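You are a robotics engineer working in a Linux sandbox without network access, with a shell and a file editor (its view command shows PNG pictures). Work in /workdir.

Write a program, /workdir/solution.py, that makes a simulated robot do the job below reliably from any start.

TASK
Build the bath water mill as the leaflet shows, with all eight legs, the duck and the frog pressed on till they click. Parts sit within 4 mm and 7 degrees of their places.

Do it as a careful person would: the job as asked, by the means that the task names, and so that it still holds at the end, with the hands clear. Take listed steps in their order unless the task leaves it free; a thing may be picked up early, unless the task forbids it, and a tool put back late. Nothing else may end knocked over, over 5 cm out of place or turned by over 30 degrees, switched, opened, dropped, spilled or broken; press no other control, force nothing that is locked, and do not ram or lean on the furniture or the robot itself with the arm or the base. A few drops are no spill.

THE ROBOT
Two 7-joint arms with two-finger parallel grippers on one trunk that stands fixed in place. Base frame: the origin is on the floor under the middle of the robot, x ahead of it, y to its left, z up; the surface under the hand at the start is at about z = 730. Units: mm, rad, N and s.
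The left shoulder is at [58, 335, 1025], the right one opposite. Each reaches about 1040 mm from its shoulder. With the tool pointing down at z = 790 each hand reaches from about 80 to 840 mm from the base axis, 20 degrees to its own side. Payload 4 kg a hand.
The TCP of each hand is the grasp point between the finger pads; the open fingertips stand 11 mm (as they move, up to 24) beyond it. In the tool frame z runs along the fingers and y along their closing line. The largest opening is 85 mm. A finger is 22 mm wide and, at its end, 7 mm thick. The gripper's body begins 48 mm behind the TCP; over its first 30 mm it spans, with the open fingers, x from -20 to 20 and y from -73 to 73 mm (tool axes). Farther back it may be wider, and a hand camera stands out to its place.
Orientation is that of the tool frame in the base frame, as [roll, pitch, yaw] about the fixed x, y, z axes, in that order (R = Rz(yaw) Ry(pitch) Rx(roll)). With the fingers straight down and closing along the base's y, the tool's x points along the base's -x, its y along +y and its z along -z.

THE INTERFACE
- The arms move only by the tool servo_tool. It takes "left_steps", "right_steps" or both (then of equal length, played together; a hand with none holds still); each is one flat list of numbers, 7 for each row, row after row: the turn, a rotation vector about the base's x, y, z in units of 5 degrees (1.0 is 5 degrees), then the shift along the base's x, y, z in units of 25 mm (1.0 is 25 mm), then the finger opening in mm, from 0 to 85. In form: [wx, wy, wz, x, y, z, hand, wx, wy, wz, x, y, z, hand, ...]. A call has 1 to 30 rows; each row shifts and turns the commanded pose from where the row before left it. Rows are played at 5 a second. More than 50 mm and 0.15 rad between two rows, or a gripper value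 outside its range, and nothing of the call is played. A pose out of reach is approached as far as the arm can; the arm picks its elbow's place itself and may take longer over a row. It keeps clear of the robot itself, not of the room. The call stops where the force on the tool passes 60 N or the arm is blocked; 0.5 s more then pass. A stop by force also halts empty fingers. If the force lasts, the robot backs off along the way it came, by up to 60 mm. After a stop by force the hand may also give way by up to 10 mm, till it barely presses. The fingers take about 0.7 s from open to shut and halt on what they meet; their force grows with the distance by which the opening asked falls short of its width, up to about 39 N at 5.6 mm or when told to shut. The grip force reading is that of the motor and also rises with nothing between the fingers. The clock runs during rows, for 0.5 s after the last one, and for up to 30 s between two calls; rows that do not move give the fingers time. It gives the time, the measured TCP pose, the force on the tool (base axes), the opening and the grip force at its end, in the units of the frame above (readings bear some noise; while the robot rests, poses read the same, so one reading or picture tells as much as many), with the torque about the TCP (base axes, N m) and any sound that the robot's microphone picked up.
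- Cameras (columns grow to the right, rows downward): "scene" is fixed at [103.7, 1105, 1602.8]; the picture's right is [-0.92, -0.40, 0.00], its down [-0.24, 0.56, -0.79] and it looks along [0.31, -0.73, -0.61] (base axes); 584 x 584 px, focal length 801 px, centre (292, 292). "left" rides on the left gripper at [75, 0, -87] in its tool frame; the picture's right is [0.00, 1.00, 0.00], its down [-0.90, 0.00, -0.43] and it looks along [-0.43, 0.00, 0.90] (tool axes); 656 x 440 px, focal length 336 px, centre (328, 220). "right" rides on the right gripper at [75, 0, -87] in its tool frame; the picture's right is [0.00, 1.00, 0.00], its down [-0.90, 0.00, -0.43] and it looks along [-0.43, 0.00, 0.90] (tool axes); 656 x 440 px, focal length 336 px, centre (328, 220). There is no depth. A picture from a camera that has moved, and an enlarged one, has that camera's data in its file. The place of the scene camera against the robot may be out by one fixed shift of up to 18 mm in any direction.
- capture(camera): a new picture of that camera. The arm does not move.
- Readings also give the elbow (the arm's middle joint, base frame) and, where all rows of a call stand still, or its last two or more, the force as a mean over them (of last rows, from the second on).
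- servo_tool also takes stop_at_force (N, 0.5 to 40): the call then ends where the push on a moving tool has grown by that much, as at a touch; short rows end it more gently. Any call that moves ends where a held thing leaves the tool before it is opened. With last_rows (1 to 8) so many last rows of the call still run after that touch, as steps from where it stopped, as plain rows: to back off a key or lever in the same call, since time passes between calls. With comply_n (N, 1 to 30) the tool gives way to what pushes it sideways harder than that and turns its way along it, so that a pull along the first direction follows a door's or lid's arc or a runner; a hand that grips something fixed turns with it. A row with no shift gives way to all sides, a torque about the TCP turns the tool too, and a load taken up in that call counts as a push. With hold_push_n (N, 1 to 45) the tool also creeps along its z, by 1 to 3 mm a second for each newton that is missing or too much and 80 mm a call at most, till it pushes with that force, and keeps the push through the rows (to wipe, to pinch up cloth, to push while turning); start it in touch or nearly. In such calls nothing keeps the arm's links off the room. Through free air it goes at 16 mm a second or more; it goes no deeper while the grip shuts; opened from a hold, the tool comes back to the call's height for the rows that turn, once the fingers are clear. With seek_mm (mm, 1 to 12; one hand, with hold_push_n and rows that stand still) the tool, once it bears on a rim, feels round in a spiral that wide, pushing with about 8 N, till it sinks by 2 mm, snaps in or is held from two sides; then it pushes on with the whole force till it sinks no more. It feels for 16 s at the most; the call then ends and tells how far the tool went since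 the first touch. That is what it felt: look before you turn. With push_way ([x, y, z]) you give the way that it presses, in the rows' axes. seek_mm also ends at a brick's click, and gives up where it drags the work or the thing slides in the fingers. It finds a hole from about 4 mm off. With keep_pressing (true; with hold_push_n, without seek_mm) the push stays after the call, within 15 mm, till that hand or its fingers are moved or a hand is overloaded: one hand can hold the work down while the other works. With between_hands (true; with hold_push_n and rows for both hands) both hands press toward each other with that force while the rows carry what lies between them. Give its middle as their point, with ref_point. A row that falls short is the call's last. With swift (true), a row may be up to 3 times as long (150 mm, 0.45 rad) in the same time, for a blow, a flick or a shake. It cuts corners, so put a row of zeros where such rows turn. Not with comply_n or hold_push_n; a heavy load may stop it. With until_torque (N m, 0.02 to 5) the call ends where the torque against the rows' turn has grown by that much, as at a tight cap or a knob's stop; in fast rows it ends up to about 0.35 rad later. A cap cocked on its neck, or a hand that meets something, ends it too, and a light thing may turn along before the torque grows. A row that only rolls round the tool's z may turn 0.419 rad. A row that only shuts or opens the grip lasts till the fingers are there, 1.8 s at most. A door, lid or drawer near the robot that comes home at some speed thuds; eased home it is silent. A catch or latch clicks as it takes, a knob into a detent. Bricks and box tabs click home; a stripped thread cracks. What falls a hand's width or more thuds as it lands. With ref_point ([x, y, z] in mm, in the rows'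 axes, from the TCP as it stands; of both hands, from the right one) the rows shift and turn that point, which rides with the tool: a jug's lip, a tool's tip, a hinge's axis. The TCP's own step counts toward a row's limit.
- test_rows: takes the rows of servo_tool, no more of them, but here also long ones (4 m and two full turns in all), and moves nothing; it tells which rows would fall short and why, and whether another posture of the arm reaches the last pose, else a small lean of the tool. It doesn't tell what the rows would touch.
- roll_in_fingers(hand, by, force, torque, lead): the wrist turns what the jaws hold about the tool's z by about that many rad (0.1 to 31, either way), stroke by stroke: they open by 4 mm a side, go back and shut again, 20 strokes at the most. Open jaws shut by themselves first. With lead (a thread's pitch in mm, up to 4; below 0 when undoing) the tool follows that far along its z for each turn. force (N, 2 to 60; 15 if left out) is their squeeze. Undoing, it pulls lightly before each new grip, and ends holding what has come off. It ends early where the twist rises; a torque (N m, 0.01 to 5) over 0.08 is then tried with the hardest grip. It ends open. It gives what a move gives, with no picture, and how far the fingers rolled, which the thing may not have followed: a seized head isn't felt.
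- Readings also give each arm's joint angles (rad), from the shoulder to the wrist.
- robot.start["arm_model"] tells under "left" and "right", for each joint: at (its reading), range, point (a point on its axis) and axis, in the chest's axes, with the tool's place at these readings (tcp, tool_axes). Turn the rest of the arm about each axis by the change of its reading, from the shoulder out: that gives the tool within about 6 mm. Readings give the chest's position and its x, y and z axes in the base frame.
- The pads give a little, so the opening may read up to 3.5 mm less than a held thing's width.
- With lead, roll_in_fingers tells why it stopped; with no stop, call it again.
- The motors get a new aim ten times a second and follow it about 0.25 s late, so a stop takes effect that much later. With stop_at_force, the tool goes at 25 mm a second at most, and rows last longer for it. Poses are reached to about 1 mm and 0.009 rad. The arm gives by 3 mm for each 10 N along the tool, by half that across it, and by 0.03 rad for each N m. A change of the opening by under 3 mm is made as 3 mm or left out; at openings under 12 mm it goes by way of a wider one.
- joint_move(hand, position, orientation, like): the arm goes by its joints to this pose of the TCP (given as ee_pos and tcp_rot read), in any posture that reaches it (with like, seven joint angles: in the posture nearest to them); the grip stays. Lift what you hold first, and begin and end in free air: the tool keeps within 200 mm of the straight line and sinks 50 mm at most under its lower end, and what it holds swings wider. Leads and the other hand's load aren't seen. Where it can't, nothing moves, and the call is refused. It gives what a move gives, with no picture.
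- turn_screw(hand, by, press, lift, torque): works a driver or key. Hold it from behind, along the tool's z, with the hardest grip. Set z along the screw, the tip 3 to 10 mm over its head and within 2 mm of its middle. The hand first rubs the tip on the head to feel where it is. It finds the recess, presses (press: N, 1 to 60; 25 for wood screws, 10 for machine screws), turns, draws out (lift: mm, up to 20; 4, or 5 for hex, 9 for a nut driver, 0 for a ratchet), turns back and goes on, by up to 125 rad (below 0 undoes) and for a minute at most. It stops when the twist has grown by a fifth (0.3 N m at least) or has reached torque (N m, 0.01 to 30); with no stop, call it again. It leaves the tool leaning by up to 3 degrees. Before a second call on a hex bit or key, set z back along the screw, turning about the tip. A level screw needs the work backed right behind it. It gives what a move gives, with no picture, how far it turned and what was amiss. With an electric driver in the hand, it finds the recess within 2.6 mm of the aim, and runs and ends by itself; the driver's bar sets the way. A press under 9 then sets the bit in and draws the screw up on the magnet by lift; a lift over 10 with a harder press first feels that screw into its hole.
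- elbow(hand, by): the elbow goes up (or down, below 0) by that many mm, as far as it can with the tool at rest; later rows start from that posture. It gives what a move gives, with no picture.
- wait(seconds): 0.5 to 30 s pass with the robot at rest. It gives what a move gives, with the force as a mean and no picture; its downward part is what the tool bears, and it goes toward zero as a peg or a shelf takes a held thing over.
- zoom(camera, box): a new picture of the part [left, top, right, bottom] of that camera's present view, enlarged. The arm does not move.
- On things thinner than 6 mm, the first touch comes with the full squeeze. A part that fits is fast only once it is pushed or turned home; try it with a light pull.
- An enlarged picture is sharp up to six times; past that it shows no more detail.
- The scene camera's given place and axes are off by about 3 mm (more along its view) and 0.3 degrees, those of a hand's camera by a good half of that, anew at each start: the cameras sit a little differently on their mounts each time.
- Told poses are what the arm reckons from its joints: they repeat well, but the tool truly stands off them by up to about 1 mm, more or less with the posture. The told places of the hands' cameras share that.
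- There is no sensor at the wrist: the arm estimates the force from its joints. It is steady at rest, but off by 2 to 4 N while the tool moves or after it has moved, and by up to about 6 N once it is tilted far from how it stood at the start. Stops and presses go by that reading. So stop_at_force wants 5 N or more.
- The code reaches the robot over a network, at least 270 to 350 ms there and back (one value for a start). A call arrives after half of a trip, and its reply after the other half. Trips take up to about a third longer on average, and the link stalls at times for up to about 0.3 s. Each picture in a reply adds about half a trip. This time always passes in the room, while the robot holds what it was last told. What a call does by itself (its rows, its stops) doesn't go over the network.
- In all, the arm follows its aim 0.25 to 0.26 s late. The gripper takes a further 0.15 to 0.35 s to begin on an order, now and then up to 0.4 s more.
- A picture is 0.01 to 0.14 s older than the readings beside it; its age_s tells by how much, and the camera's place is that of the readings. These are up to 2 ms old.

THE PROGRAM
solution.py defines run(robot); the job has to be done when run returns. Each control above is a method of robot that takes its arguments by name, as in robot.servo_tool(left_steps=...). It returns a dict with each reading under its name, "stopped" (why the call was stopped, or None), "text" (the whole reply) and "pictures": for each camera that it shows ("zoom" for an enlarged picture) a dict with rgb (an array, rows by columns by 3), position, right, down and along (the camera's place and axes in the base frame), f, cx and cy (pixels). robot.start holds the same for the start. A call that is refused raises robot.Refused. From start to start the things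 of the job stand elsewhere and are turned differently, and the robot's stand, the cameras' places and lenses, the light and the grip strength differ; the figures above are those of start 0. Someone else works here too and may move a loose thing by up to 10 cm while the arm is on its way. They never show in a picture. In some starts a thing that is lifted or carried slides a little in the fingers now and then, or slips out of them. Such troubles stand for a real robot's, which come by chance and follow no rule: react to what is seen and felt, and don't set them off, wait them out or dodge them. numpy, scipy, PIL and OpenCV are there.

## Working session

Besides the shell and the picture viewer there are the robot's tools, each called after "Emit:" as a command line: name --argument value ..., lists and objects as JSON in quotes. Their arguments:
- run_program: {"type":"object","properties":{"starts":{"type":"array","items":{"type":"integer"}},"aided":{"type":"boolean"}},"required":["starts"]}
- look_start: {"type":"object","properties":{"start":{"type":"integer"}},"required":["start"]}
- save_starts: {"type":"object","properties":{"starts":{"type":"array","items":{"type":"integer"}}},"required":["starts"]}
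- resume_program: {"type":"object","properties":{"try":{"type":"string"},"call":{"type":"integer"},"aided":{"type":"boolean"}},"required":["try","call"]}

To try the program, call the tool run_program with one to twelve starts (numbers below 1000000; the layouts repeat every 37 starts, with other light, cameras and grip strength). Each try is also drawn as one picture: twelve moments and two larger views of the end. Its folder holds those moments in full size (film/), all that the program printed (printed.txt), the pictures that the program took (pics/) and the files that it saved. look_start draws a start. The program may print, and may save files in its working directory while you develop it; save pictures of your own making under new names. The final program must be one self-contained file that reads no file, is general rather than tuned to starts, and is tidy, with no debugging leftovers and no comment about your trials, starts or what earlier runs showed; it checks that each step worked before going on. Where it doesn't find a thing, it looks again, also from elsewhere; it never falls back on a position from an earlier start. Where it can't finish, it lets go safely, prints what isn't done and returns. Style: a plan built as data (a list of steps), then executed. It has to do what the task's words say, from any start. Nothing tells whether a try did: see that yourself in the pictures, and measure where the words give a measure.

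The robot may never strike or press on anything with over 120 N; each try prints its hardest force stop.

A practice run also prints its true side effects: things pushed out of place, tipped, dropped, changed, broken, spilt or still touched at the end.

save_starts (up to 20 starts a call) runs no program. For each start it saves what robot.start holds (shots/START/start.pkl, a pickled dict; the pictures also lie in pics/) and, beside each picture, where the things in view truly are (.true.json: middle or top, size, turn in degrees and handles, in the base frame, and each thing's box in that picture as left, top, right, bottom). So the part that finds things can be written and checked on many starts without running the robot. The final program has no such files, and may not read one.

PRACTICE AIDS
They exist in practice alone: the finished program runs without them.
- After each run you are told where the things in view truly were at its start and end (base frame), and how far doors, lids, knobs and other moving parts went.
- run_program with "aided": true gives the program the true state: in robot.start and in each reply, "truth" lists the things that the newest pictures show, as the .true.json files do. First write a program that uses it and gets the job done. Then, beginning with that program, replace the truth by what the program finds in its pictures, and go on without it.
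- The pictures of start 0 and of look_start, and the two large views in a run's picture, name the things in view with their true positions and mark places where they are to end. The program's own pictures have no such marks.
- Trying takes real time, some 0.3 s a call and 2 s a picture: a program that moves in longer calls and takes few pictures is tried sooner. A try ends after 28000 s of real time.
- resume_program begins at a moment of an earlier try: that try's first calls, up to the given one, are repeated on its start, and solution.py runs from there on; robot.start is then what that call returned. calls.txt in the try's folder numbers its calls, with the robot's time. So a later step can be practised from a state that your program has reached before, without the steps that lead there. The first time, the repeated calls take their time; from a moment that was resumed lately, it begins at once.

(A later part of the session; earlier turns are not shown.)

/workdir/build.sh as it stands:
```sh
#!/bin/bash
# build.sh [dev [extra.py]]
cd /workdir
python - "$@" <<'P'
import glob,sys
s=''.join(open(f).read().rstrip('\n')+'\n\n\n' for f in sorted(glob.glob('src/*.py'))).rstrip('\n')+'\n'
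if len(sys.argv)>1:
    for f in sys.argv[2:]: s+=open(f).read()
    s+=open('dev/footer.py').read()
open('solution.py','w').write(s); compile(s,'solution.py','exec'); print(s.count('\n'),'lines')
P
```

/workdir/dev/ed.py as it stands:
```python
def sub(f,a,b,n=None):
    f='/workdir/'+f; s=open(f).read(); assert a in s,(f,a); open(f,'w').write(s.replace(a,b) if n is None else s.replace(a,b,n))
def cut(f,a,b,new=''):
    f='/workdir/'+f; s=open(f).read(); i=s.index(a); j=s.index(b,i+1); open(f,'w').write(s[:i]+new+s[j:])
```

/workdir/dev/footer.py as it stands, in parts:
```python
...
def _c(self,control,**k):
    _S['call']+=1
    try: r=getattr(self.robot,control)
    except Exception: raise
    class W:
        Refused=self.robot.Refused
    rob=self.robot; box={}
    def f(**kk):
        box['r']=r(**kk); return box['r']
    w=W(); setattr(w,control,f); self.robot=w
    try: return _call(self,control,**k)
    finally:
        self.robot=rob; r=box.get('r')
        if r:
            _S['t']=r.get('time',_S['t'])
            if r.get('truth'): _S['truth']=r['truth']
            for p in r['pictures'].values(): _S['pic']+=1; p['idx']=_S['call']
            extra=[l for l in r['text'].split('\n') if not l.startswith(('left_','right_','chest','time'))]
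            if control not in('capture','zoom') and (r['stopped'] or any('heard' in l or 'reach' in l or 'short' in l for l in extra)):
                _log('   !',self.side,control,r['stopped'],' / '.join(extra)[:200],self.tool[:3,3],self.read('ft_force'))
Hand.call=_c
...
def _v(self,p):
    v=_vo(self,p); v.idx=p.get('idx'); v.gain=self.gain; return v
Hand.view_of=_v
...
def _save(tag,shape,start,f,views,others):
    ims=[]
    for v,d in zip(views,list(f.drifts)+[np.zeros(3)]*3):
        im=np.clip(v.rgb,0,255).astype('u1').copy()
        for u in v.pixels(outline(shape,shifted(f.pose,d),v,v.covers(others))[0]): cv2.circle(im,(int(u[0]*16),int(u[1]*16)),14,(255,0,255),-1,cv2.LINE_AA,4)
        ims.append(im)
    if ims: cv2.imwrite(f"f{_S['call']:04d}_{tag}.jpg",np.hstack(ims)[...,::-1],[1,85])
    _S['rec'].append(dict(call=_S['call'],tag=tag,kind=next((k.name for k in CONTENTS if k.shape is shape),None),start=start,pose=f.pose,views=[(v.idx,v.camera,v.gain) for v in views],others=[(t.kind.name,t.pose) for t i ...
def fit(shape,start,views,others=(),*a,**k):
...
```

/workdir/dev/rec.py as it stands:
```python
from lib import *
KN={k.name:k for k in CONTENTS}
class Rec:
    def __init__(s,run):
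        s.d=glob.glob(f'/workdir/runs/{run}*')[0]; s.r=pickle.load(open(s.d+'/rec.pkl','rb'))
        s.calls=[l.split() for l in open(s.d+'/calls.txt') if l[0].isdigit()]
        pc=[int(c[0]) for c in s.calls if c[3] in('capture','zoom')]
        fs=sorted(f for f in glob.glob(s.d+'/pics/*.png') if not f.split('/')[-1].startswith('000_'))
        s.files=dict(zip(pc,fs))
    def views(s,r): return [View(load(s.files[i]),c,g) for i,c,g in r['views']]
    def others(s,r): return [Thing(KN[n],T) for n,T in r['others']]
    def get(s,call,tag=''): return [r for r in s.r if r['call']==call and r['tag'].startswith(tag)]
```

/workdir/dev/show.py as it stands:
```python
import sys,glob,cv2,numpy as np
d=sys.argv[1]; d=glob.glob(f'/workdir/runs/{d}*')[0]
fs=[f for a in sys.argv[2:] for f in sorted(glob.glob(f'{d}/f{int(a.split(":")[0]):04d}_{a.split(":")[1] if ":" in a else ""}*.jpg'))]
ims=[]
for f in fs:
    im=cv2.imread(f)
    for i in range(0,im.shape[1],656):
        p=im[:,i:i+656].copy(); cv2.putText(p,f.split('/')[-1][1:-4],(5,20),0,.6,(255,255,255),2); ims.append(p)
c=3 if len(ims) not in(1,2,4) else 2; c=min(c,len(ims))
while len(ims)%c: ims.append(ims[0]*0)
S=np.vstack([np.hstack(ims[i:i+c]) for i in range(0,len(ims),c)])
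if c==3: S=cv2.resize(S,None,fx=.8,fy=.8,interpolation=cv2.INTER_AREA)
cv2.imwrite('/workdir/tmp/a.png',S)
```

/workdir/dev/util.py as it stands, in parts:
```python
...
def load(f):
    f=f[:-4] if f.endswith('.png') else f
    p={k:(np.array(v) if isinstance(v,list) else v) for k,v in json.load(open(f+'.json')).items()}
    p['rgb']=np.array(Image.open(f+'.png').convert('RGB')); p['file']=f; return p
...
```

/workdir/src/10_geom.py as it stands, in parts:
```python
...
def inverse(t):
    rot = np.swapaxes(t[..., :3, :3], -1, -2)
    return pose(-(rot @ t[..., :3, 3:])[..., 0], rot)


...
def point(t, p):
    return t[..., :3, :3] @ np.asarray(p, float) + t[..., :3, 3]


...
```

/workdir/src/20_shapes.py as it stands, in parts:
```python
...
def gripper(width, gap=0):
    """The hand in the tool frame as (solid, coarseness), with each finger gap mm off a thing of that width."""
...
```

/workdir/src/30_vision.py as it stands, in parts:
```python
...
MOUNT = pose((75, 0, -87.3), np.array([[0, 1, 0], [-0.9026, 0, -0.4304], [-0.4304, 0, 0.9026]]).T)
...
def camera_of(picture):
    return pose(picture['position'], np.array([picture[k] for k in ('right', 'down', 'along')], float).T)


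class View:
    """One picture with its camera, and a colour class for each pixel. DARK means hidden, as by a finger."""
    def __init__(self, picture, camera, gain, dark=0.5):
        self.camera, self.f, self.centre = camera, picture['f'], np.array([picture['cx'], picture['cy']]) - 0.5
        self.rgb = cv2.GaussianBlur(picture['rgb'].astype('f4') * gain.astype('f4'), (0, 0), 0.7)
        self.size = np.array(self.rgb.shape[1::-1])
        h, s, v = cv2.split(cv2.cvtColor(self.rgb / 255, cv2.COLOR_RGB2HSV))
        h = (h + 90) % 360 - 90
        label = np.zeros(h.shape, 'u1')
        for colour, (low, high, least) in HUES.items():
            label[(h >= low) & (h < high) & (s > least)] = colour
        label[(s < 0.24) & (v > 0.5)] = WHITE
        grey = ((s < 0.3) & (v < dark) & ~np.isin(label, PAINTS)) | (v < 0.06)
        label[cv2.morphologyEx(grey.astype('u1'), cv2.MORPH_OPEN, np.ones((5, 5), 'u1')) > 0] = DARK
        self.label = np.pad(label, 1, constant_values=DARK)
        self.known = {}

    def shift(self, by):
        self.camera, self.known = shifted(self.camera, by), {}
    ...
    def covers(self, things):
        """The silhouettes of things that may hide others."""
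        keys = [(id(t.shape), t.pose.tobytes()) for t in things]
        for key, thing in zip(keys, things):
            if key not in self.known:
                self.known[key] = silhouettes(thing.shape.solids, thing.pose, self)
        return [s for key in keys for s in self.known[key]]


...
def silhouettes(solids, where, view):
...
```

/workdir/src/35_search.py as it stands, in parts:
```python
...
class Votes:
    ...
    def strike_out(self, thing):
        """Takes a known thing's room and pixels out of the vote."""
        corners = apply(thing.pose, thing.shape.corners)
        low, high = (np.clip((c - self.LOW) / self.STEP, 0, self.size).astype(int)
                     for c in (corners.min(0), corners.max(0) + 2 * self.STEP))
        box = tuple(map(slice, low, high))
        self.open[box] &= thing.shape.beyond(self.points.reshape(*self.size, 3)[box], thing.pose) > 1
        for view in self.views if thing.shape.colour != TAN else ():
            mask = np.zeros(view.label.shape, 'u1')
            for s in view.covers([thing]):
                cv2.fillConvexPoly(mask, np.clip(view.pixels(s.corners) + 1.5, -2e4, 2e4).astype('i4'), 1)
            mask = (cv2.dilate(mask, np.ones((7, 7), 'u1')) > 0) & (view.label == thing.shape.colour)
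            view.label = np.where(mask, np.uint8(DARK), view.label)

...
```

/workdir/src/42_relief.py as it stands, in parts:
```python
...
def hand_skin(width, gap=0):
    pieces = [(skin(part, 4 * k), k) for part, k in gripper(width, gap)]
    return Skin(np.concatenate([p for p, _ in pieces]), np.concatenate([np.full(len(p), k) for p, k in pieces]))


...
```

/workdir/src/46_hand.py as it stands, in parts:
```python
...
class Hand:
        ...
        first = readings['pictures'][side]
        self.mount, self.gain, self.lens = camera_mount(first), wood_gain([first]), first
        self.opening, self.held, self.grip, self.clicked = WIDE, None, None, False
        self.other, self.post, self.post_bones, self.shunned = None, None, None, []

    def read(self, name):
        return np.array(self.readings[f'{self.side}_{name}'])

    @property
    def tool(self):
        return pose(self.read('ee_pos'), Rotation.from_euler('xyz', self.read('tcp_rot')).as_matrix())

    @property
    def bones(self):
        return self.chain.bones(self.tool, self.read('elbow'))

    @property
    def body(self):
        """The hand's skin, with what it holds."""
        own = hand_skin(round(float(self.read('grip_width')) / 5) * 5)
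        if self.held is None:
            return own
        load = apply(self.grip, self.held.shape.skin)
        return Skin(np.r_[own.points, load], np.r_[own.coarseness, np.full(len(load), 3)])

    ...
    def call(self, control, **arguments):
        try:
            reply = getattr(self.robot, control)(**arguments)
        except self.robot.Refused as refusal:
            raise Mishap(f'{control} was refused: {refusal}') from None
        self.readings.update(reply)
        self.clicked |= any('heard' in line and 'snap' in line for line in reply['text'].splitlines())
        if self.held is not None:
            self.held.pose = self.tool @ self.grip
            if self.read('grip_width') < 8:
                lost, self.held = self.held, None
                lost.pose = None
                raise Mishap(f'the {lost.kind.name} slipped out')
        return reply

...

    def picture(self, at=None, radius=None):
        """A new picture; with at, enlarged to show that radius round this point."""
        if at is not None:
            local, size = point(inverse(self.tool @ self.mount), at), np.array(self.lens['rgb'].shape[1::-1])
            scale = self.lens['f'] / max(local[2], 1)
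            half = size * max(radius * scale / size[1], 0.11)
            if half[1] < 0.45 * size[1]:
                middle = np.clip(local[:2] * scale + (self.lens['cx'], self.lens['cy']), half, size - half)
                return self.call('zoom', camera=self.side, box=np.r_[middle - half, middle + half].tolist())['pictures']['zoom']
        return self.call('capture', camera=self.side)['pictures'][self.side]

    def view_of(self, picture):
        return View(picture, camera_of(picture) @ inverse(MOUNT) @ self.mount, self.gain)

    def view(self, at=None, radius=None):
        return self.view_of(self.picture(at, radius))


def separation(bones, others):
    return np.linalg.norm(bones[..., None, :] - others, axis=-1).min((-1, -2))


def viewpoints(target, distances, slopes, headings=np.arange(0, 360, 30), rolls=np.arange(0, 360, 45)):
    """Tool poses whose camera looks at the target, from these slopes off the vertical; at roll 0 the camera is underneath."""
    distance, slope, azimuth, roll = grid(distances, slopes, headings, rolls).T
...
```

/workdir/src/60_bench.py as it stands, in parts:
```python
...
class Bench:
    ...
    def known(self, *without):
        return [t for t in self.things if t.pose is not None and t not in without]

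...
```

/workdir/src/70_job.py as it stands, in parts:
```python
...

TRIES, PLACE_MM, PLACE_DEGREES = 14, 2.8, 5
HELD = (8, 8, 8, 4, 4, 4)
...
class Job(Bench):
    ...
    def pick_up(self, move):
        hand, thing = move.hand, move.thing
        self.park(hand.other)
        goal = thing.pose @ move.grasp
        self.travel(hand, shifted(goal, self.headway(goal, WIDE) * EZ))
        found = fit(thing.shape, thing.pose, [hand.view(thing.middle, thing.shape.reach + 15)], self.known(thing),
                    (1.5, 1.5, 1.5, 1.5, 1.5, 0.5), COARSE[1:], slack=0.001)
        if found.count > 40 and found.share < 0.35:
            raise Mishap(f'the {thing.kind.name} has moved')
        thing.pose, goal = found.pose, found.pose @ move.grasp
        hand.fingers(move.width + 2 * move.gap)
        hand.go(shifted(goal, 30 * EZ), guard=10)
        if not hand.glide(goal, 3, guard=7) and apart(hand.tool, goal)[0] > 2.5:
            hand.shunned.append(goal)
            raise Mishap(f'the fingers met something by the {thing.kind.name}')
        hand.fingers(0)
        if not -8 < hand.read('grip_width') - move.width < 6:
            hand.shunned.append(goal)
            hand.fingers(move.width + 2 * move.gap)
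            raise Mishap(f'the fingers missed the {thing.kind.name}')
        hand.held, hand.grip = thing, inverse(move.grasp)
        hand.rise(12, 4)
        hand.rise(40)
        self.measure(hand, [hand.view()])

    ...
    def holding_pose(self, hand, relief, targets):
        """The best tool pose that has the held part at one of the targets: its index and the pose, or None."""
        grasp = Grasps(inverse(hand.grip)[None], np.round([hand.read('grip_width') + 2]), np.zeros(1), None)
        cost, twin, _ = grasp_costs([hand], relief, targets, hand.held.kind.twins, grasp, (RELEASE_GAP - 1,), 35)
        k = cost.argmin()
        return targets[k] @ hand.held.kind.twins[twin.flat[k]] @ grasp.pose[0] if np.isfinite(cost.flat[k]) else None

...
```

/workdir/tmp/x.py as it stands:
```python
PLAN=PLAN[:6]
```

View /workdir/tmp/a.png

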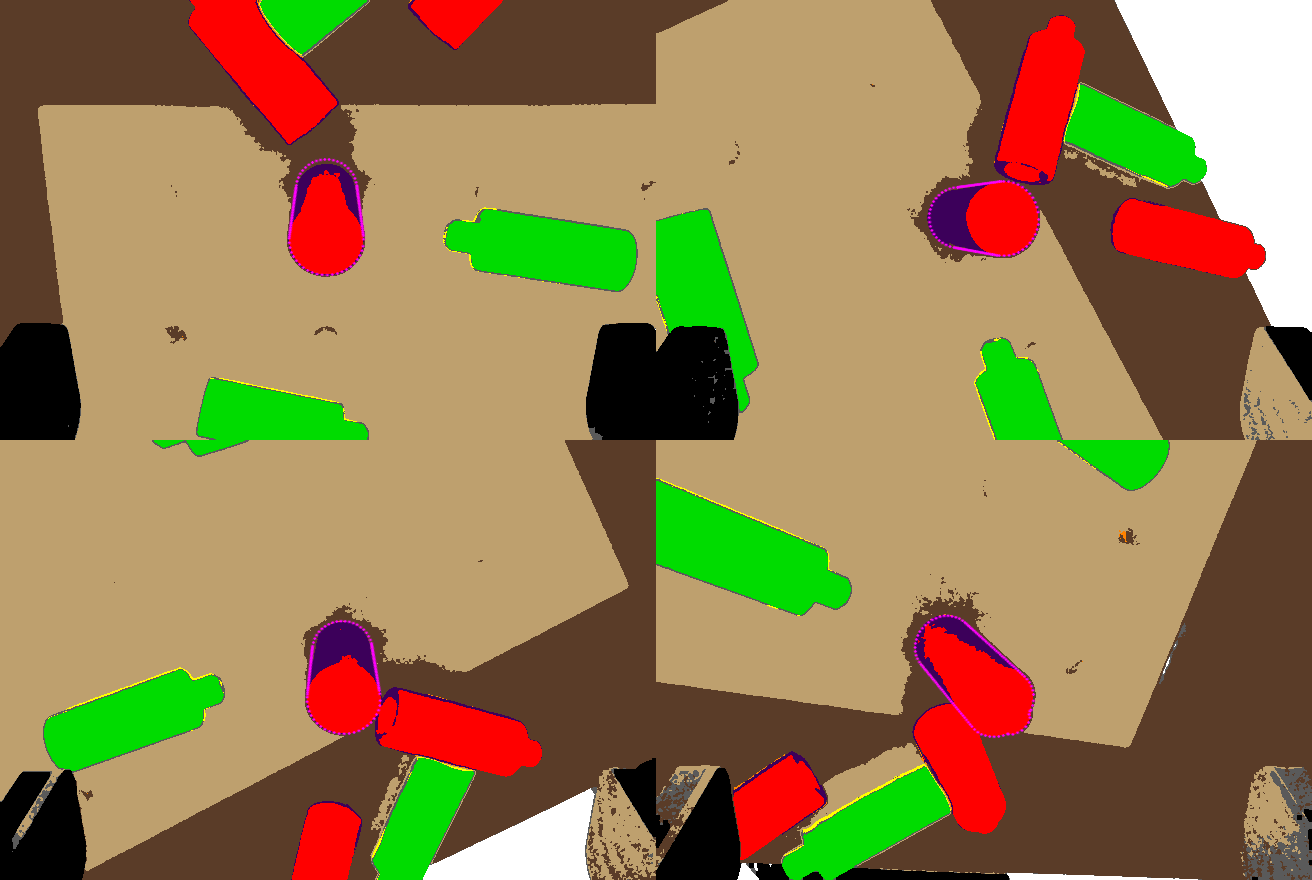

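```bash
cd /workdir; python - <<'E'
import sys; sys.path.insert(0,'dev')
from ed import *
sub('src/30_vision.py','''        self.known = {}

    def shift''','''        self.known, self.hands = {}, []

    def shift''')
sub('src/30_vision.py','"""The silhouettes of things that may hide others."""','"""The silhouettes of the hands and of these things, which may hide others."""')
sub('src/30_vision.py','return [s for key in keys for s in self.known[key]]','return self.hands + [s for key in keys for s in self.known[key]]')
sub('src/35_search.py','for s in view.covers([thing]):','for s in silhouettes(thing.shape.solids, thing.pose, view):')
cut('src/46_hand.py','    def view_of','def separation','''    def view(self, at=None, radius=None):
        return self.view_of(self.picture(at, radius))

    def view_of(self, picture):
        view = View(picture, camera_of(picture) @ inverse(MOUNT) @ self.mount, self.gain)
        view.hands = [s for solids, tool in picture['hands'] for s in silhouettes(solids, tool, view)]
        return view


''')
cut('src/46_hand.py','    def picture(self','    def view(self','''    def picture(self, at=None, radius=None):
        """A new picture, and where the hands are; with at, it is enlarged to show that radius round this point."""
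        control, arguments = 'capture', {}
        if at is not None:
            local, size = point(inverse(self.tool @ self.mount), at), np.array(self.lens['rgb'].shape[1::-1])
            scale = self.lens['f'] / max(local[2], 1)
            half = size * max(radius * scale / size[1], 0.11)
            if half[1] < 0.45 * size[1]:
                middle = np.clip(local[:2] * scale + (self.lens['cx'], self.lens['cy']), half, size - half)
                control, arguments = 'zoom', {'box': np.r_[middle - half, middle + half].tolist()}
        picture = self.call(control, camera=self.side, **arguments)['pictures']['zoom' if arguments else self.side]
        return dict(picture, hands=[([s for s, _ in gripper(hand.width)], hand.tool) for hand in (self, self.other)])

''')
sub('src/46_hand.py','''    @property
    def bones(self):''','''    @property
    def width(self):
        return round(float(self.read('grip_width')))

    @property
    def bones(self):''')
sub('src/46_hand.py',"hand_skin(round(float(self.read('grip_width')) / 5) * 5)","hand_skin(5 * round(self.width / 5))")
sub('src/46_hand.py',"self.read('grip_width') < 8","self.width < 8")
sub('src/70_job.py',"np.round([hand.read('grip_width') + 2])","np.array([hand.width + 1])")
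sub('src/70_job.py',"hand.read('grip_width')","hand.width")
sub('dev/footer.py',"v.gain=self.gain; return v","v.gain=self.gain; v.hs=[(round(float(2*abs(s[0].corners[:,1]).min())),t) for s,t in p['hands']]; return v")
sub('dev/footer.py',"(v.idx,v.camera,v.gain)","(v.idx,v.camera,v.gain,v.hs)")
sub('dev/footer.py',"' / '.join(extra)[:200]","' / '.join(l for l in extra if not l.startswith(('stopped','left joints','right joints')))[:120]")
sub('dev/footer.py',"self.side,control,r['stopped'],","self.side,control,str(r['stopped'])[:70],")
sub('dev/rec.py',"    def views(s,r): return [View(load(s.files[i]),c,g) for i,c,g in r['views']]","""    def views(s,r):
        out=[]
        for i,c,g,hs in r['views']:
            v=View(load(s.files[i]),c,g); v.hands=[x for w,t in hs for x in silhouettes([a for a,_ in gripper(w)],t,v)]; out.append(v)
        return out""")
sub('src/70_job.py','TRIES, PLACE_MM, PLACE_DEGREES = 14,','TRIES, PLACE_MM, PLACE_DEGREES = 14,')
E
printf "PLAN=PLAN[:8]\nTRIES=5\n" > tmp/x.py; ./build.sh dev tmp/x.py
```

```text
1719 lines
```

Emit:
run_program --starts '[0,1]' --aided true

```text
start 0: the program ran to its end; ended at 310 s after 172 calls; force stops 0; side effects: wm low3 is still touched; picture: runs/011_start0/film.png
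truly, at the start (base frame, mm): water mill base middle [593.0, 100.0, 744.0], turned -157.0 degrees; yellow notched beam middle [610.0, 370.0, 755.0], turned -90.0 degrees; yellow notched beam middle [681.0, 356.0, 755.0], turned -79.0 degrees; orange paddle wheel middle [612.0, -122.0, 774.0], turned -87.0 degrees; pink paddle wheel middle [617.0, -229.0, 774.0], turned -87.0 degrees; white mill deck middle [721.0, -200.0, 764.0], turned -87.0 degrees; blue mill hopper middle [433.0, -86.0, 751.0], turned 45.0 degrees; blue mill hopper middle [431.0, -197.0, 751.0], turned -64.0 degrees; red mill leg middle [437.0, 319.0, 744.0], turned 136.0 degrees; green mill leg middle [427.0, 527.0, 741.0], turned -47.0 degrees; red mill leg middle [571.0, 521.0, 742.0], turned -152.0 degrees; green mill leg middle [570.0, 327.0, 749.0], turned 167.0 degrees; red mill leg middle [485.0, 342.0, 768.0], turned -90.0 degrees; green mill leg middle [501.0, 413.0, 748.0], turned 171.0 degrees; red mill leg middle [407.0, 396.0, 741.0], turned 48.0 degrees; green mill leg middle [411.0, 351.0, 740.0], turned -141.0 degrees
truly, at the end (base frame, mm): water mill base middle [593.0, 101.0, 744.0], turned -157.0 degrees; yellow notched beam middle [610.0, 370.0, 755.0], turned -90.0 degrees; yellow notched beam middle [681.0, 356.0, 755.0], turned -79.0 degrees; orange paddle wheel middle [612.0, -122.0, 774.0], turned -87.0 degrees; pink paddle wheel middle [617.0, -229.0, 774.0], turned -87.0 degrees; white mill deck middle [721.0, -200.0, 764.0], turned -87.0 degrees; blue mill hopper middle [433.0, -86.0, 751.0], turned 45.0 degrees; blue mill hopper middle [431.0, -197.0, 751.0], turned -64.0 degrees; red mill leg middle [436.0, 319.0, 744.0], turned 136.0 degrees; green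 mill leg middle [427.0, 527.0, 741.0], turned -47.0 degrees; red mill leg middle [674.0, 153.0, 777.0], turned -109.0 degrees; green mill leg middle [570.0, 327.0, 749.0], turned 167.0 degrees; red mill leg middle [702.0, 87.0, 777.0], turned 73.0 degrees; green mill leg middle [501.0, 413.0, 748.0], turned 171.0 degrees; red mill leg middle [378.0, 409.0, 1140.0], turned 47.0 degrees; green mill leg middle [411.0, 351.0, 740.0], turned -141.0 degrees
2 done; Step 2: the red leg does not go onto its seat. Step 2: joint_move was refused: it found no way there; nothing moved. Step 2: joint_move was refused: it found no way there; nothing moved. Step 2: joint_move was refused: it found no way there; nothing moved. Step 2: joint_move was refused: it found no way there; nothing moved. Stopped: the red leg would not go on. [310 c172] END real 167

start 1: the program ran to its end; ended at 970 s after 585 calls; force stops 0; side effects: none; picture: runs/011_start1/film.png
truly, at the start (base frame, mm): water mill base middle [550.0, -61.0, 744.0], turned 172.0 degrees; yellow notched beam middle [603.0, 259.0, 755.0], turned -94.0 degrees; yellow notched beam middle [668.0, 255.0, 755.0], turned -94.0 degrees; orange paddle wheel middle [600.0, -227.0, 774.0], turned -90.0 degrees; pink paddle wheel middle [600.0, -334.0, 774.0], turned -90.0 degrees; white mill deck middle [705.0, -310.0, 764.0], turned -90.0 degrees; blue mill hopper middle [425.0, -255.0, 756.0], turned 14.0 degrees; blue mill hopper middle [507.0, -311.0, 764.0], turned -5.0 degrees; red mill leg middle [457.0, 327.0, 748.0], turned -95.0 degrees; green mill leg middle [573.0, 311.0, 748.0], turned -5.0 degrees; red mill leg middle [515.0, 285.0, 748.0], turned -30.0 degrees; green mill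 leg middle [431.0, 292.0, 744.0], turned -70.0 degrees; red mill leg middle [492.0, 378.0, 748.0], turned 41.0 degrees; green mill leg middle [565.0, 418.0, 740.0], turned 166.0 degrees; red mill leg middle [457.0, 152.0, 748.0], turned -69.0 degrees; green mill leg middle [628.0, 116.0, 745.0], turned -28.0 degrees
truly, at the end (base frame, mm): water mill base middle [549.0, -61.0, 744.0], turned 173.0 degrees; yellow notched beam middle [542.0, -117.0, 814.0], turned -7.0 degrees; yellow notched beam middle [551.0, -46.0, 814.0], turned -7.0 degrees; orange paddle wheel middle [589.0, -86.0, 812.0], turned -8.0 degrees; pink paddle wheel middle [505.0, -75.0, 812.0], turned -8.0 degrees; white mill deck middle [705.0, -310.0, 764.0], turned -90.0 degrees; blue mill hopper middle [425.0, -255.0, 756.0], turned 14.0 degrees; blue mill hopper middle [507.0, -311.0, 764.0], turned -5.0 degrees; red mill leg middle [447.0, -105.0, 777.0], turned -79.0 degrees; green mill leg middle [573.0, 311.0, 749.0], turned -5.0 degrees; red mill leg middle [457.0, -33.0, 777.0], turned 55.0 degrees; green mill leg middle [431.0, 291.0, 744.0], turned -69.0 degrees; red mill leg middle [636.0, -129.0, 777.0], turned -175.0 degrees; green mill leg middle [565.0, 418.0, 740.0], turned 166.0 degrees; red mill leg middle [645.0, -58.0, 777.0], turned 143.0 degrees; green mill leg middle [627.0, 116.0, 745.0], turned -28.0 degrees
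8 done; Step 3: the beam does not go onto its seat. Step 3: the beam does not go onto its seat. [970 c585] END real 523
```

```bash
cd /workdir; cat > dev/lg.sh <<'E'
#!/bin/bash
# lg.sh run from to  (call numbers) [grep -v pattern]
f=$(ls -d /workdir/runs/$1*)/log.txt
awk -v a=$2 -v b=$3 '{ if (match($0,/ c[0-9]+\]/)) c=substr($0,RSTART+2,RLENGTH-3)+0; if (c>=a && c<=b) print }' $f | grep -Ev "${4:-^$}" | sed -E 's/^\[[0-9]+ c([0-9]+)\] */\1 /; s/true\[[^]]*\] //; s/\[ +/[/g; s/ +/ /g; s/\. / /g; s/\.\]/]/g; s/stopped in row ([0-9]+) \([a-z]+ hand\): the force on the tool changed by.{0,12}/touch row \1/' | cut -c1-${W:-170}
E
chmod +x dev/lg.sh; dev/lg.sh 011_start0 30 200 "watch"; echo; dev/lg.sh 011_start1 30 600 "watch|inspect|measure|pick_up|shut|check"
```

```text
36 inspect-refine red leg 0.95/189 mv=[-0.8 -0.6 0.3] turn=7 z=[-0.75, -0.64, -0.18] d=[-1 0.1 -0.2] tilt=101 yaw=136.0
36 inspect-refine red leg 0.96/189 mv=[-0.8 -0.5 -0 ] turn=7 z=[0.01, -0.01, 1.0] d=[-0.5 0.6 0.6] tilt=0 yaw=-90.0
36 MOVE red leg: left red leg at [484.5 342.6 768.6] cost 0.4 w21 gap 7.0 tilt 16 lean 15 tip [-1.9 -0.9 26.3] rest None
39 pick_up 0.95/96 mv=[-0 -0.1 -0 ] rot=[-0.3 -0.2 0 ] d=[-0.5 0.5 0.6] tilt=0 yaw=-90.0
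45 shut 20.3 F [-1.2 -2.2 -0.3]
48 measure 0.76/82 mv=[-0.3 0 -1.4] rot=[0.2 -0.3 0.6] d=[-0.2 0.5 -0.1] tilt=0 yaw=-90.0
52 measure 0.77/157 mv=[-0.7 0.6 0.9] rot=[0.4 -0.2 0.2] d=[-0.5 -0.3 0.3] tilt=0 yaw=72.0
55 measure 0.76/155 mv=[-0.1 0.2 -0.3] rot=[0.2 0.1 -1.4] d=[0.1 -0.2 -0.7] tilt=0 yaw=72.0
57 ! left servo_tool None heard: snap [701.2 89.9 797.2] [-9 4 22.1]
57 press 22 clicked=True at [701.2 89.9 797.2] F [-9 4 22.1]
57 let go at [701.2 89.9 797.2] F [-9 4 22.1] part [-94.9 56.3 16.5]
65 check 0.95/193 mv=[0.1 -0.3 -0.2] rot=[-0.1 -0.3 -3.5] d=[0.2 -0.1 -0.5] tilt=0 yaw=72.0
65 DONE red leg local [-95 56.3 16.2] err [0.3 0.4] cpu 15 real 74
71 inspect-refine red leg 0.94/233 mv=[-0.3 -1 -0.9] turn=2 z=[0.31, -0.95, 0.05] d=[0.1 -0.5 -1.1] tilt=87 yaw=-152.0
71 MOVE red leg: left red leg at [571.1 520.5 740.9] cost 2.1 w21 gap 7.0 tilt 32 lean 55 tip [1 -3.1 27.7] rest None
74 pick_up 0.93/118 mv=[-0.6 0.7 0.2] rot=[-0 0.1 0.2] d=[-0.4 0.1 -0.9] tilt=87 yaw=-152.0
80 shut 20.9 F [-0.2 -2.4 -0.5]
83 measure 0.61/115 mv=[0.1 -0.6 0.5] rot=[0.1 0.7 -0.2] d=[-0.8 0.5 -0.2] tilt=87 yaw=-152.0
89 measure 0.64/154 mv=[-0.1 0.5 1.5] rot=[-1 0.6 2.5] d=[-0.6 0.2 0.1] tilt=0 yaw=-109.0
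92 measure 0.70/140 mv=[-0.4 -0.3 -0.6] rot=[-1.4 0.6 1.8] d=[-0.2 0.2 0.4] tilt=1 yaw=-109.0
95 measure 0.66/144 mv=[0.2 0.3 -0.5] rot=[2.1 -0.4 -0.1] d=[-0.4 0.2 0 ] tilt=3 yaw=-109.0
98 measure 0.72/138 mv=[-0.2 -0.1 0.1] rot=[-1.8 0.3 1.5] d=[-0.4 -0.3 -0.6] tilt=1 yaw=-109.0
101 measure 0.67/150 mv=[0.2 -0 0.1] rot=[-0.2 -0.3 -1.6] d=[-0.5 -0.1 -0.1] tilt=2 yaw=-109.0
103 ! left servo_tool None heard: snap [674.8 168.9 787.1] [-7.4 3.9 22.1]
103 press 22 clicked=True at [674.8 168.9 787.1] F [-7.4 3.9 22.1]
103 let go at [674.8 168.9 787.1] F [-7.4 3.9 22.1] part [-94.5 -15.4 16.9]
111 check 0.93/145 mv=[-0.1 1 -0.8] rot=[1.7 -1 -1.5] d=[-0.7 0.8 -1.2] tilt=0 yaw=-109.0
111 DONE red leg local [-95.5 -16 15.7] err [0.8 1 ] cpu 18 real 112
117 inspect-refine green leg 0.93/209 mv=[-1 -0.3 -0.2] turn=1 z=[-0.63, 0.77, -0.0] d=[-0.5 0.9 0.5] tilt=90 yaw=-141.0
117 inspect-refine red leg 0.96/248 mv=[-0.6 -0.4 -0.1] turn=5 z=[-0.74, 0.67, -0.0] d=[-0.2 0.9 -0.5] tilt=90 yaw=48.0
117 MOVE red leg: left red leg at [406.8 396.9 740.5] cost 3.3 w21 gap 7.0 tilt 45 lean 45 tip [-2.8 -0.2 42.2] rest None
122 pick_up 0.76/116 mv=[-0.5 -0.3 -0.1] rot=[-0 0 0.1] d=[-0.7 0.6 -0.6] tilt=90 yaw=48.0
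128 shut 20.9 F [0.8 0 -0.8]
131 measure 0.77/79 mv=[0.6 -0.5 -1.9] rot=[3.7 2.6 0.5] d=[0.7 -0.1 -1.1] tilt=89 yaw=47.0
138 measure 0.73/127 mv=[-1.4 1.7 -2.2] rot=[4.9 4.1 -0 ] d=[-0.4 1.7 -3 ] tilt=4 yaw=-27.0
141 measure 0.79/141 mv=[0.1 1.2 -1.6] rot=[4 0.6 -2.3] d=[-0.2 2.8 -5.3] tilt=5 yaw=-27.0
144 measure 0.74/149 mv=[0.5 0.2 0.4] rot=[0.3 0.1 -2 ] d=[0.5 3.1 -4.2] tilt=9 yaw=-27.0
145 ! left servo_tool touch row 11.6 6.3 818.9] [0.3 -0.1 0.7]
148 measure 0.73/149 mv=[-0.5 -0.1 0.4] rot=[-0.2 0.1 -1.8] d=[0.6 2.4 -4.1] tilt=10 yaw=-27.0
151 measure 0.74/147 mv=[-0.2 0.5 -0.4] rot=[0.7 -0.1 -0.1] d=[-0.1 2.8 -4.7] tilt=9 yaw=-27.0
152 ! left servo_tool touch row 11.2 6.4 818.9] [0.1 -0.1 -0.1]
155 measure 0.71/154 mv=[0.3 -0.2 -0 ] rot=[0.8 0 1.9] d=[0.7 3 -4.6] tilt=10 yaw=-26.0
158 measure 0.71/151 mv=[-0.3 0.1 -0.2] rot=[-0.5 0.1 -5.2] d=[-0.3 3.5 -4.2] tilt=11 yaw=-26.0
159 ! left servo_tool touch row 11.9 7.1 818.8] [0.2 0.6 -0.1]
Step 2: the red leg does not go onto its seat.
Step 2: joint_move was refused: it found no way there; nothing moved.
Step 2: joint_move was refused: it found no way there; nothing moved.
Step 2: joint_move was refused: it found no way there; nothing moved.
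Step 2: joint_move was refused: it found no way there; nothing moved.
Stopped: the red leg would not go on.
172 END real 167

37 MOVE red leg: right red leg at [458.5 151.5 748.3] cost 2.1 w21 gap 7.0 tilt 35 lean 55 tip [0.3 5.7 41 ] rest None
62 ! right servo_tool None heard: snap [632.7 -51.2 799.6] [-3.3 -2.6 21.1]
62 press 22 clicked=True at [632.7 -51.2 799.6] F [-3.3 -2.6 21.1]
62 let go at [632.7 -51.2 799.6] F [-3.3 -2.6 21.1] part [-95.9 -15.7 16.1]
70 DONE red leg local [-95.7 -15.9 16.3] err [0.7 0.2] cpu 18 real 83
80 MOVE red leg: left red leg at [492.3 378 748.1] cost 2.3 w21 gap 7.0 tilt 35 lean 55 tip [-1.6 2.8 27.7] rest None
105 ! left servo_tool None heard: snap [620.1 -127.2 787.4] [-8.9 10.1 22.2]
105 press 22 clicked=True at [620.1 -127.2 787.4] F [-8.9 10.1 22.2]
105 let go at [620.1 -127.2 787.4] F [-8.9 10.1 22.2] part [-96.2 56.4 16.5]
113 DONE red leg local [-95.3 56 16.3] err [0.3 0.4] cpu 23 real 126
121 MOVE red leg: left red leg at [516.5 284.4 747.7] cost 2.6 w21 gap 7.0 tilt 35 lean 55 tip [3.1 0.9 19.7] rest None
142 ! left servo_tool None heard: snap [468.5 -19.8 778.7] [-4 4.2 21.9]
142 press 22 clicked=True at [468.5 -19.8 778.7] F [-4 4.2 21.9]
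142 let go at [468.5 -19.8 778.7] F [-4 4.2 21.9] part [94.7 -15.2 17.3]
150 DONE red leg local [94.8 -15.4 16.4] err [0.7 0.3] cpu 26 real 159
156 MOVE red leg: left red leg at [456.8 327.1 748.2] cost 6.6 w61 gap 7.0 tilt 1 lean 90 tip [-5 -3.4 30.5] rest (array([506.4, 84.7, 740.5]), np.float64(0.0))
173 ! left servo_tool touch row 11.7 100.3 755.1] [-0.4 0.3 2.3]
174 let go at [481.7 100 755.1] F [-0.3 0 1.9] part [60 -139.9 12.2]
190 MOVE red leg: right red leg at [482.2 99.3 739.8] cost 2.1 w21 gap 7.0 tilt 35 lean 55 tip [-2.3 -2.3 27.7] rest None
213 ! right servo_tool None heard: snap [454.9 -119.5 786.6] [-1.7 -3.3 22.6]
213 press 22 clicked=True at [454.9 -119.5 786.6] F [-1.7 -3.3 22.6]
213 let go at [454.9 -119.5 786.6] F [-1.7 -3.3 22.6] part [95 56 16.9]
221 DONE red leg local [95 56 16.5] err [0.2 0.3] cpu 35 real 222
230 MOVE beam: left beam at [667.8 253.9 756.6] cost 0.3 w18 gap 7.0 tilt 2 lean 0 tip [0 0 4] rest None
256 ! left servo_tool touch row 93.3 -44.1 834.8] [-1.6 0.6 1.9]
272 ! left servo_tool touch row 93 -44.3 834.5] [-1.1 2.5 2.6]
285 let go at [553.1 -43.7 826.5] F [-0.1 1.9 2.9] part [-0 -17.2 66.9]
293 DONE beam local [-0.1 -16.1 66.6] err [0.9 0.7] cpu 39 real 279
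300 MOVE beam: left beam at [603.5 257.2 755.9] cost 0.3 w18 gap 7.0 tilt 1 lean 0 tip [0 0 4] rest None
324 ! left servo_tool touch row 84 -116.4 835.7] [-1.8 1 2.5]
334 ! left servo_tool touch row 93.2 -114.9 833.8] [-3 2.5 2 ]
344 ! left servo_tool touch row 94 -115.6 834.7] [-1.7 3.6 3.6]
Step 3: the beam does not go onto its seat.
352 ! left servo_tool touch row 11.8 193.4 768.5] [0.3 -0.5 0.7]
353 let go at [569.7 193.4 768.5] F [-0.1 -0.4 0.3] part [6.9 -254 9.6]
365 MOVE beam: left beam at [572.9 190.6 755.1] cost 0.3 w18 gap 7.0 tilt 0 lean 0 tip [0 0 4] rest None
399 ! left servo_tool touch row 10.4 -117.5 832.8] [-0.7 0.2 0.9]
409 ! left servo_tool touch row 91.1 -117 832.4] [-1.8 0.4 0.5]
425 ! left servo_tool touch row 10.4 -117.4 831.8] [-2.1 0.1 2.1]
Step 3: the beam does not go onto its seat.
432 ! left servo_tool touch row 10.9 240.5 766.4] [-2.4 -1.3 1.4]
433 let go at [671 240.3 766.3] F [-2.1 -1.3 1.2] part [-85.4 -316.5 8.3]
445 MOVE beam: left beam at [669.6 240.5 755.5] cost 0.2 w18 gap 7.0 tilt 0 lean 0 tip [18 -0 4] rest None
479 let go at [525.4 -116.6 825.7] F [-3.3 -3.5 3.6] part [0 56.8 67.8]
487 DONE beam local [-0 55.7 66.7] err [0.9 0.2] cpu 49 real 435
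496 MOVE orange wheel: right orange wheel at [601.7 -228.2 773.3] cost 0.0 w36 gap 7.0 tilt 0 lean 20 tip [-5.1 0 14.1] rest None
526 let go at [590.9 -87.1 850 ] F [2.7 1 1.9] part [-44.1 20 82.2]
534 DONE orange wheel local [-43.2 19.4 80.2] err [2.1 0 ] cpu 52 real 480
540 MOVE pink wheel: right pink wheel at [601.7 -334.4 773.7] cost 0.0 w36 gap 7.0 tilt 0 lean 15 tip [3.9 0 14.5] rest None
574 let go at [505.1 -75.6 851.1] F [0.5 1 2.2] part [42.6 19.7 82.5]
582 DONE pink wheel local [42.4 19.5 82.3] err [0.8 0.6] cpu 54 real 520
585 END real 523
```

```bash
cd /workdir; sed -i 's/the force on the tool changed by.{0,12}/the force on the tool changed by[^[]*/; s/touch row \\1/touch row \\1 /' dev/lg.sh; dev/lg.sh 011_start1 240 346 "inspect|pick_up|shut|check"; python dev/show.py 011_start0 131 138:me 141:me 158:me
```

```text
242 measure 0.77/134 mv=[0.1 1.2 -0.5] rot=[-1.3 -5 -0.1] d=[0.6 0.7 -0.1] tilt=3 yaw=-93.0
246 watch 0.91/554 mv=[-2 -1.6 -0 ] rot=[-0.1 0 0.1] [-0.2 0.1 0.4 1 0.3 -1.9]
246 measure 0.86/389 mv=[0 -0.9 -0.2] rot=[-1.3 0.4 0 ] d=[0 -0.5 0.7] tilt=5 yaw=-7.0
249 watch 0.89/545 mv=[-1 0.3 -0 ] rot=[-0.1 0 0 ] [-0.3 0.1 0.2 2.2 -0.2 -1.8]
249 measure 0.80/378 mv=[-0.9 0 0.2] rot=[1.1 -0.1 0 ] d=[-1.8 -0.9 0 ] tilt=3 yaw=-7.0
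252 watch 0.87/549 mv=[0.3 0 -0 ] rot=[-0 0 0] [-0.3 0.1 0.2 2.2 -0.4 -1.8]
252 measure 0.82/381 mv=[0.5 0.4 0.3] rot=[-0 -0 0.1] d=[-1.3 -0.7 0 ] tilt=5 yaw=-7.0
255 watch 0.87/545 mv=[0.4 -0 -0 ] rot=[-0 -0 -0] [-0.3 0.2 0.3 2.1 -0.5 -1.8]
255 measure 0.83/382 mv=[-0.6 0 0 ] rot=[0.1 -0 -0 ] d=[-1 -0.3 0 ] tilt=5 yaw=-7.0
256 ! left servo_tool touch row 9 [553.3 -44.1 834.8] [-1.6 0.6 1.9]
259 watch 0.87/551 mv=[-0.2 -0.1 -0 ] rot=[-0 -0 0] [-0.3 0.1 0.2 2.5 -0.5 -1.7]
259 measure 0.81/387 mv=[-0.3 0.1 -0.6] rot=[0 0 0] d=[-2.3 -0.1 0.7] tilt=5 yaw=-7.0
262 watch 0.87/550 mv=[-0 -0.2 -0 ] rot=[-0 -0 -0] [-0.3 0.1 0.1 2.9 -0.5 -1.7]
262 measure 0.81/387 mv=[-0.4 -0 -0.1] rot=[-0.3 0 -0 ] d=[-2 -0.7 0.4] tilt=5 yaw=-7.0
265 watch 0.89/546 mv=[1.3 -0.5 -0 ] rot=[0 0 -0] [-0.3 0.1 0.2 1.9 -0.3 -1.7]
265 measure 0.82/390 mv=[0.9 -0.2 0 ] rot=[0.2 0 0 ] d=[-1.7 -0.3 0.3] tilt=5 yaw=-7.0
268 watch 0.87/556 mv=[0.1 0.1 -0 ] rot=[0 0 0] [-0.3 0.2 0.3 2.1 -0.4 -1.7]
268 measure 0.81/378 mv=[0 0.1 0.4] rot=[-0.1 0 -0.1] d=[-1.6 0.1 0.7] tilt=5 yaw=-7.0
271 watch 0.85/551 mv=[0.4 -0.1 -0 ] rot=[-0 -0 0] [-0.3 0.1 0.3 2 -0.3 -1.7]
271 measure 0.81/390 mv=[-0.2 0 -0.3] rot=[-0.4 0 0.1] d=[-1.5 0 0.5] tilt=5 yaw=-7.0
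272 ! left servo_tool touch row 9 [553 -44.3 834.5] [-1.1 2.5 2.6]
275 watch 0.87/553 mv=[-0 -0.2 -0 ] rot=[-0 -0 -0] [-0.3 0.1 0.1 2.4 -0.3 -1.7]
275 measure 0.81/382 mv=[-0.1 -0.2 0.2] rot=[0.6 0 -0.1] d=[-1.9 -0.4 0.4] tilt=4 yaw=-7.0
278 watch 0.87/551 mv=[0.1 -0.1 -0 ] rot=[0 0 0] [-0.3 0.1 0.2 2.6 -0.4 -1.7]
278 measure 0.82/387 mv=[-0.2 0.2 0.1] rot=[-0.2 -0 0.1] d=[-1.9 0.2 0.4] tilt=5 yaw=-8.0
281 watch 0.88/548 mv=[0.2 -0.1 -0 ] rot=[0 0 0] [-0.4 0.2 0.4 2.6 -0.4 -1.7]
281 measure 0.82/383 mv=[-0.2 0.4 0.3] rot=[0 0 0.1] d=[-2.3 0.1 0.8] tilt=5 yaw=-7.0
284 watch 0.88/547 mv=[0.8 -0.1 -0 ] rot=[-0 -0 -0] [-0.2 0.1 0 2.3 -0.3 -1.8]
284 measure 0.82/386 mv=[0.2 -0.7 -0.7] rot=[-0.3 0 -0.1] d=[-1.1 0.1 0.3] tilt=5 yaw=-7.0
285 let go at [553.1 -43.7 826.5] F [-0.1 1.9 2.9] part [-0 -17.2 66.9]
293 watch 0.88/646 mv=[2 -0.6 -0 ] rot=[-0 0 -0] [-0.2 0.2 0.5 0.5 0.1 -1.7]
293 DONE beam local [-0.1 -16.1 66.6] err [0.9 0.7] cpu 39 real 279
300 MOVE beam: left beam at [603.5 257.2 755.9] cost 0.3 w18 gap 7.0 tilt 1 lean 0 tip [0 0 4] rest None
312 measure 0.77/140 mv=[0.3 0.1 0.7] rot=[-1.9 -4.8 -0.2] d=[0.5 0.3 1.4] tilt=0 yaw=-94.0
317 watch 0.90/367 mv=[-4.4 1.4 -0.1] rot=[0 -0 0] [-0.2 0.4 -1.3 5.1 -1.6 -1.6]
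317 measure 0.81/307 mv=[-4.6 -0.5 -1.6] rot=[0.5 0.6 0.2] d=[-4.3 0 -1 ] tilt=4 yaw=-7.0
320 watch 0.80/280 mv=[0.9 -1.7 -0 ] rot=[0 0 0.1] [-0.9 -0.2 1.1 4.5 -0.3 -1.6]
320 measure 0.76/322 mv=[0.3 -0.1 0.8] rot=[-0 -0 -0.1] d=[-4.4 -0.1 0.3] tilt=5 yaw=-7.0
323 watch 0.81/279 mv=[0.6 0.3 -0 ] rot=[0 0 -0] [-0.8 -0.1 0.8 4.7 -0.4 -1.6]
323 measure 0.76/326 mv=[-0.8 -0.4 0.5] rot=[-0 -0 -0] d=[-4.7 -0.1 0.1] tilt=4 yaw=-7.0
324 ! left servo_tool touch row 8 [544 -116.4 835.7] [-1.8 1 2.5]
327 watch 0.84/280 mv=[1.4 0.1 -0 ] rot=[0 0 -0] [-0.6 -0 0.5 4.1 -0.4 -1.6]
327 measure 0.78/325 mv=[1.1 0.1 -0.2] rot=[0.1 0.1 0.1] d=[-3.2 0.1 0.7] tilt=5 yaw=-7.0
330 watch 0.78/282 mv=[0.7 0 -0 ] rot=[0 0 0.1] [-0.6 -0.1 0.6 4 -0.3 -1.6]
330 measure 0.77/323 mv=[0.2 0.1 0.1] rot=[-0.1 0 0.1] d=[-3.5 0.3 0.5] tilt=5 yaw=-7.0
333 watch 0.80/275 mv=[0.5 -0 -0 ] rot=[0 0 0] [-0.6 -0.1 0.6 4.1 -0.3 -1.6]
333 measure 0.76/328 mv=[-0.4 0.5 -0.8] rot=[0.1 0.1 -0.1] d=[-3.5 0.1 0.2] tilt=5 yaw=-7.0
334 ! left servo_tool touch row 9 [543.2 -114.9 833.8] [-3 2.5 2 ]
337 watch 0.85/274 mv=[0.3 -0.3 -0 ] rot=[0 -0 0] [-0.8 -0.1 0.8 4.3 -0.4 -1.5]
337 measure 0.76/321 mv=[-0.2 -0.2 0.2] rot=[0 -0.1 -0 ] d=[-3.8 0.3 0.4] tilt=5 yaw=-7.0
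340 watch 0.78/280 mv=[0.4 0.3 -0 ] rot=[0 0 0] [-0.7 -0.1 0.7 4.7 -0.6 -1.5]
340 measure 0.76/326 mv=[-0.3 -0.3 0.1] rot=[0 0 0] d=[-4.4 0.2 0.7] tilt=5 yaw=-7.0
343 watch 0.80/275 mv=[0.8 0.2 -0 ] rot=[0 0 0] [-0.8 -0.1 0.7 4.6 -0.7 -1.5]
343 measure 0.75/328 mv=[-0.3 0.3 -0.8] rot=[0.1 0.1 -0 ] d=[-3.9 -0.2 0.8] tilt=5 yaw=-7.0
344 ! left servo_tool touch row 9 [544 -115.6 834.7] [-1.7 3.6 3.6]
Step 3: the beam does not go onto its seat.
```

View /workdir/tmp/a.png

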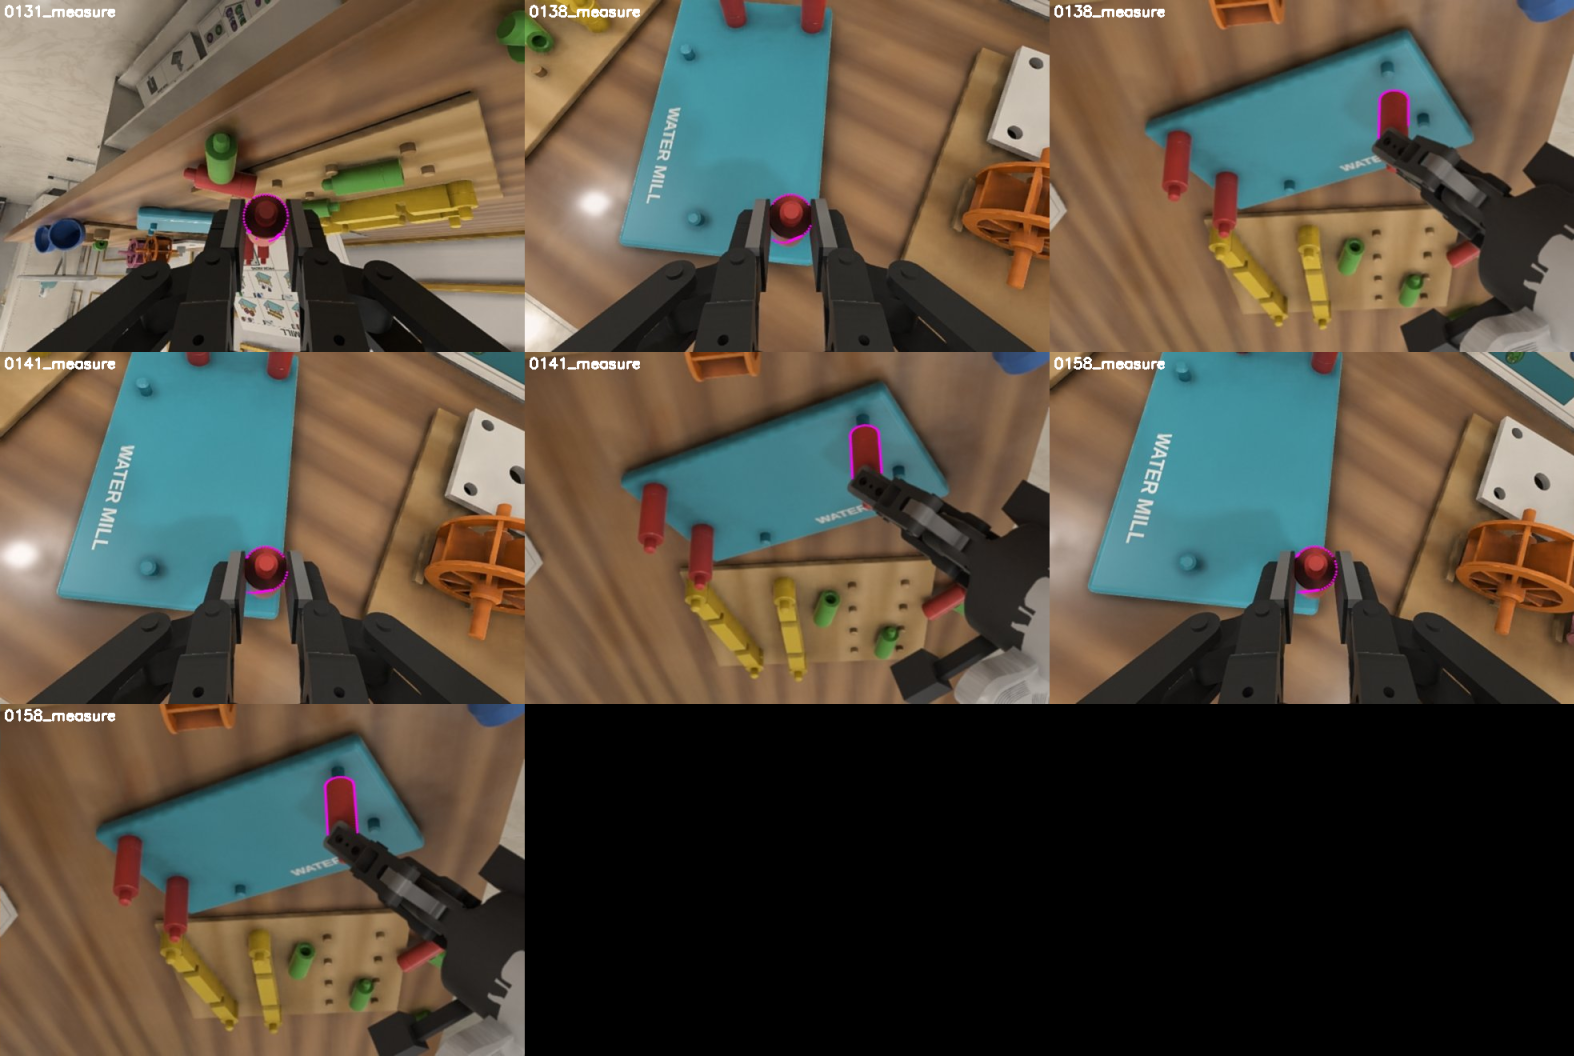

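```bash
cd /workdir; python - <<'E'
import cv2,numpy as np
d='/workdir/runs/011_start1/'
a=cv2.imread(d+'f0312_measure.jpg'); b=cv2.imread(d+'f0323_watch.jpg'); c=cv2.imread(d+'f0323_measure.jpg')
cv2.imwrite('/workdir/tmp/a.png',np.vstack([b,np.hstack([a,c[:,:656]])]))
E
```

```text
(no output)
```

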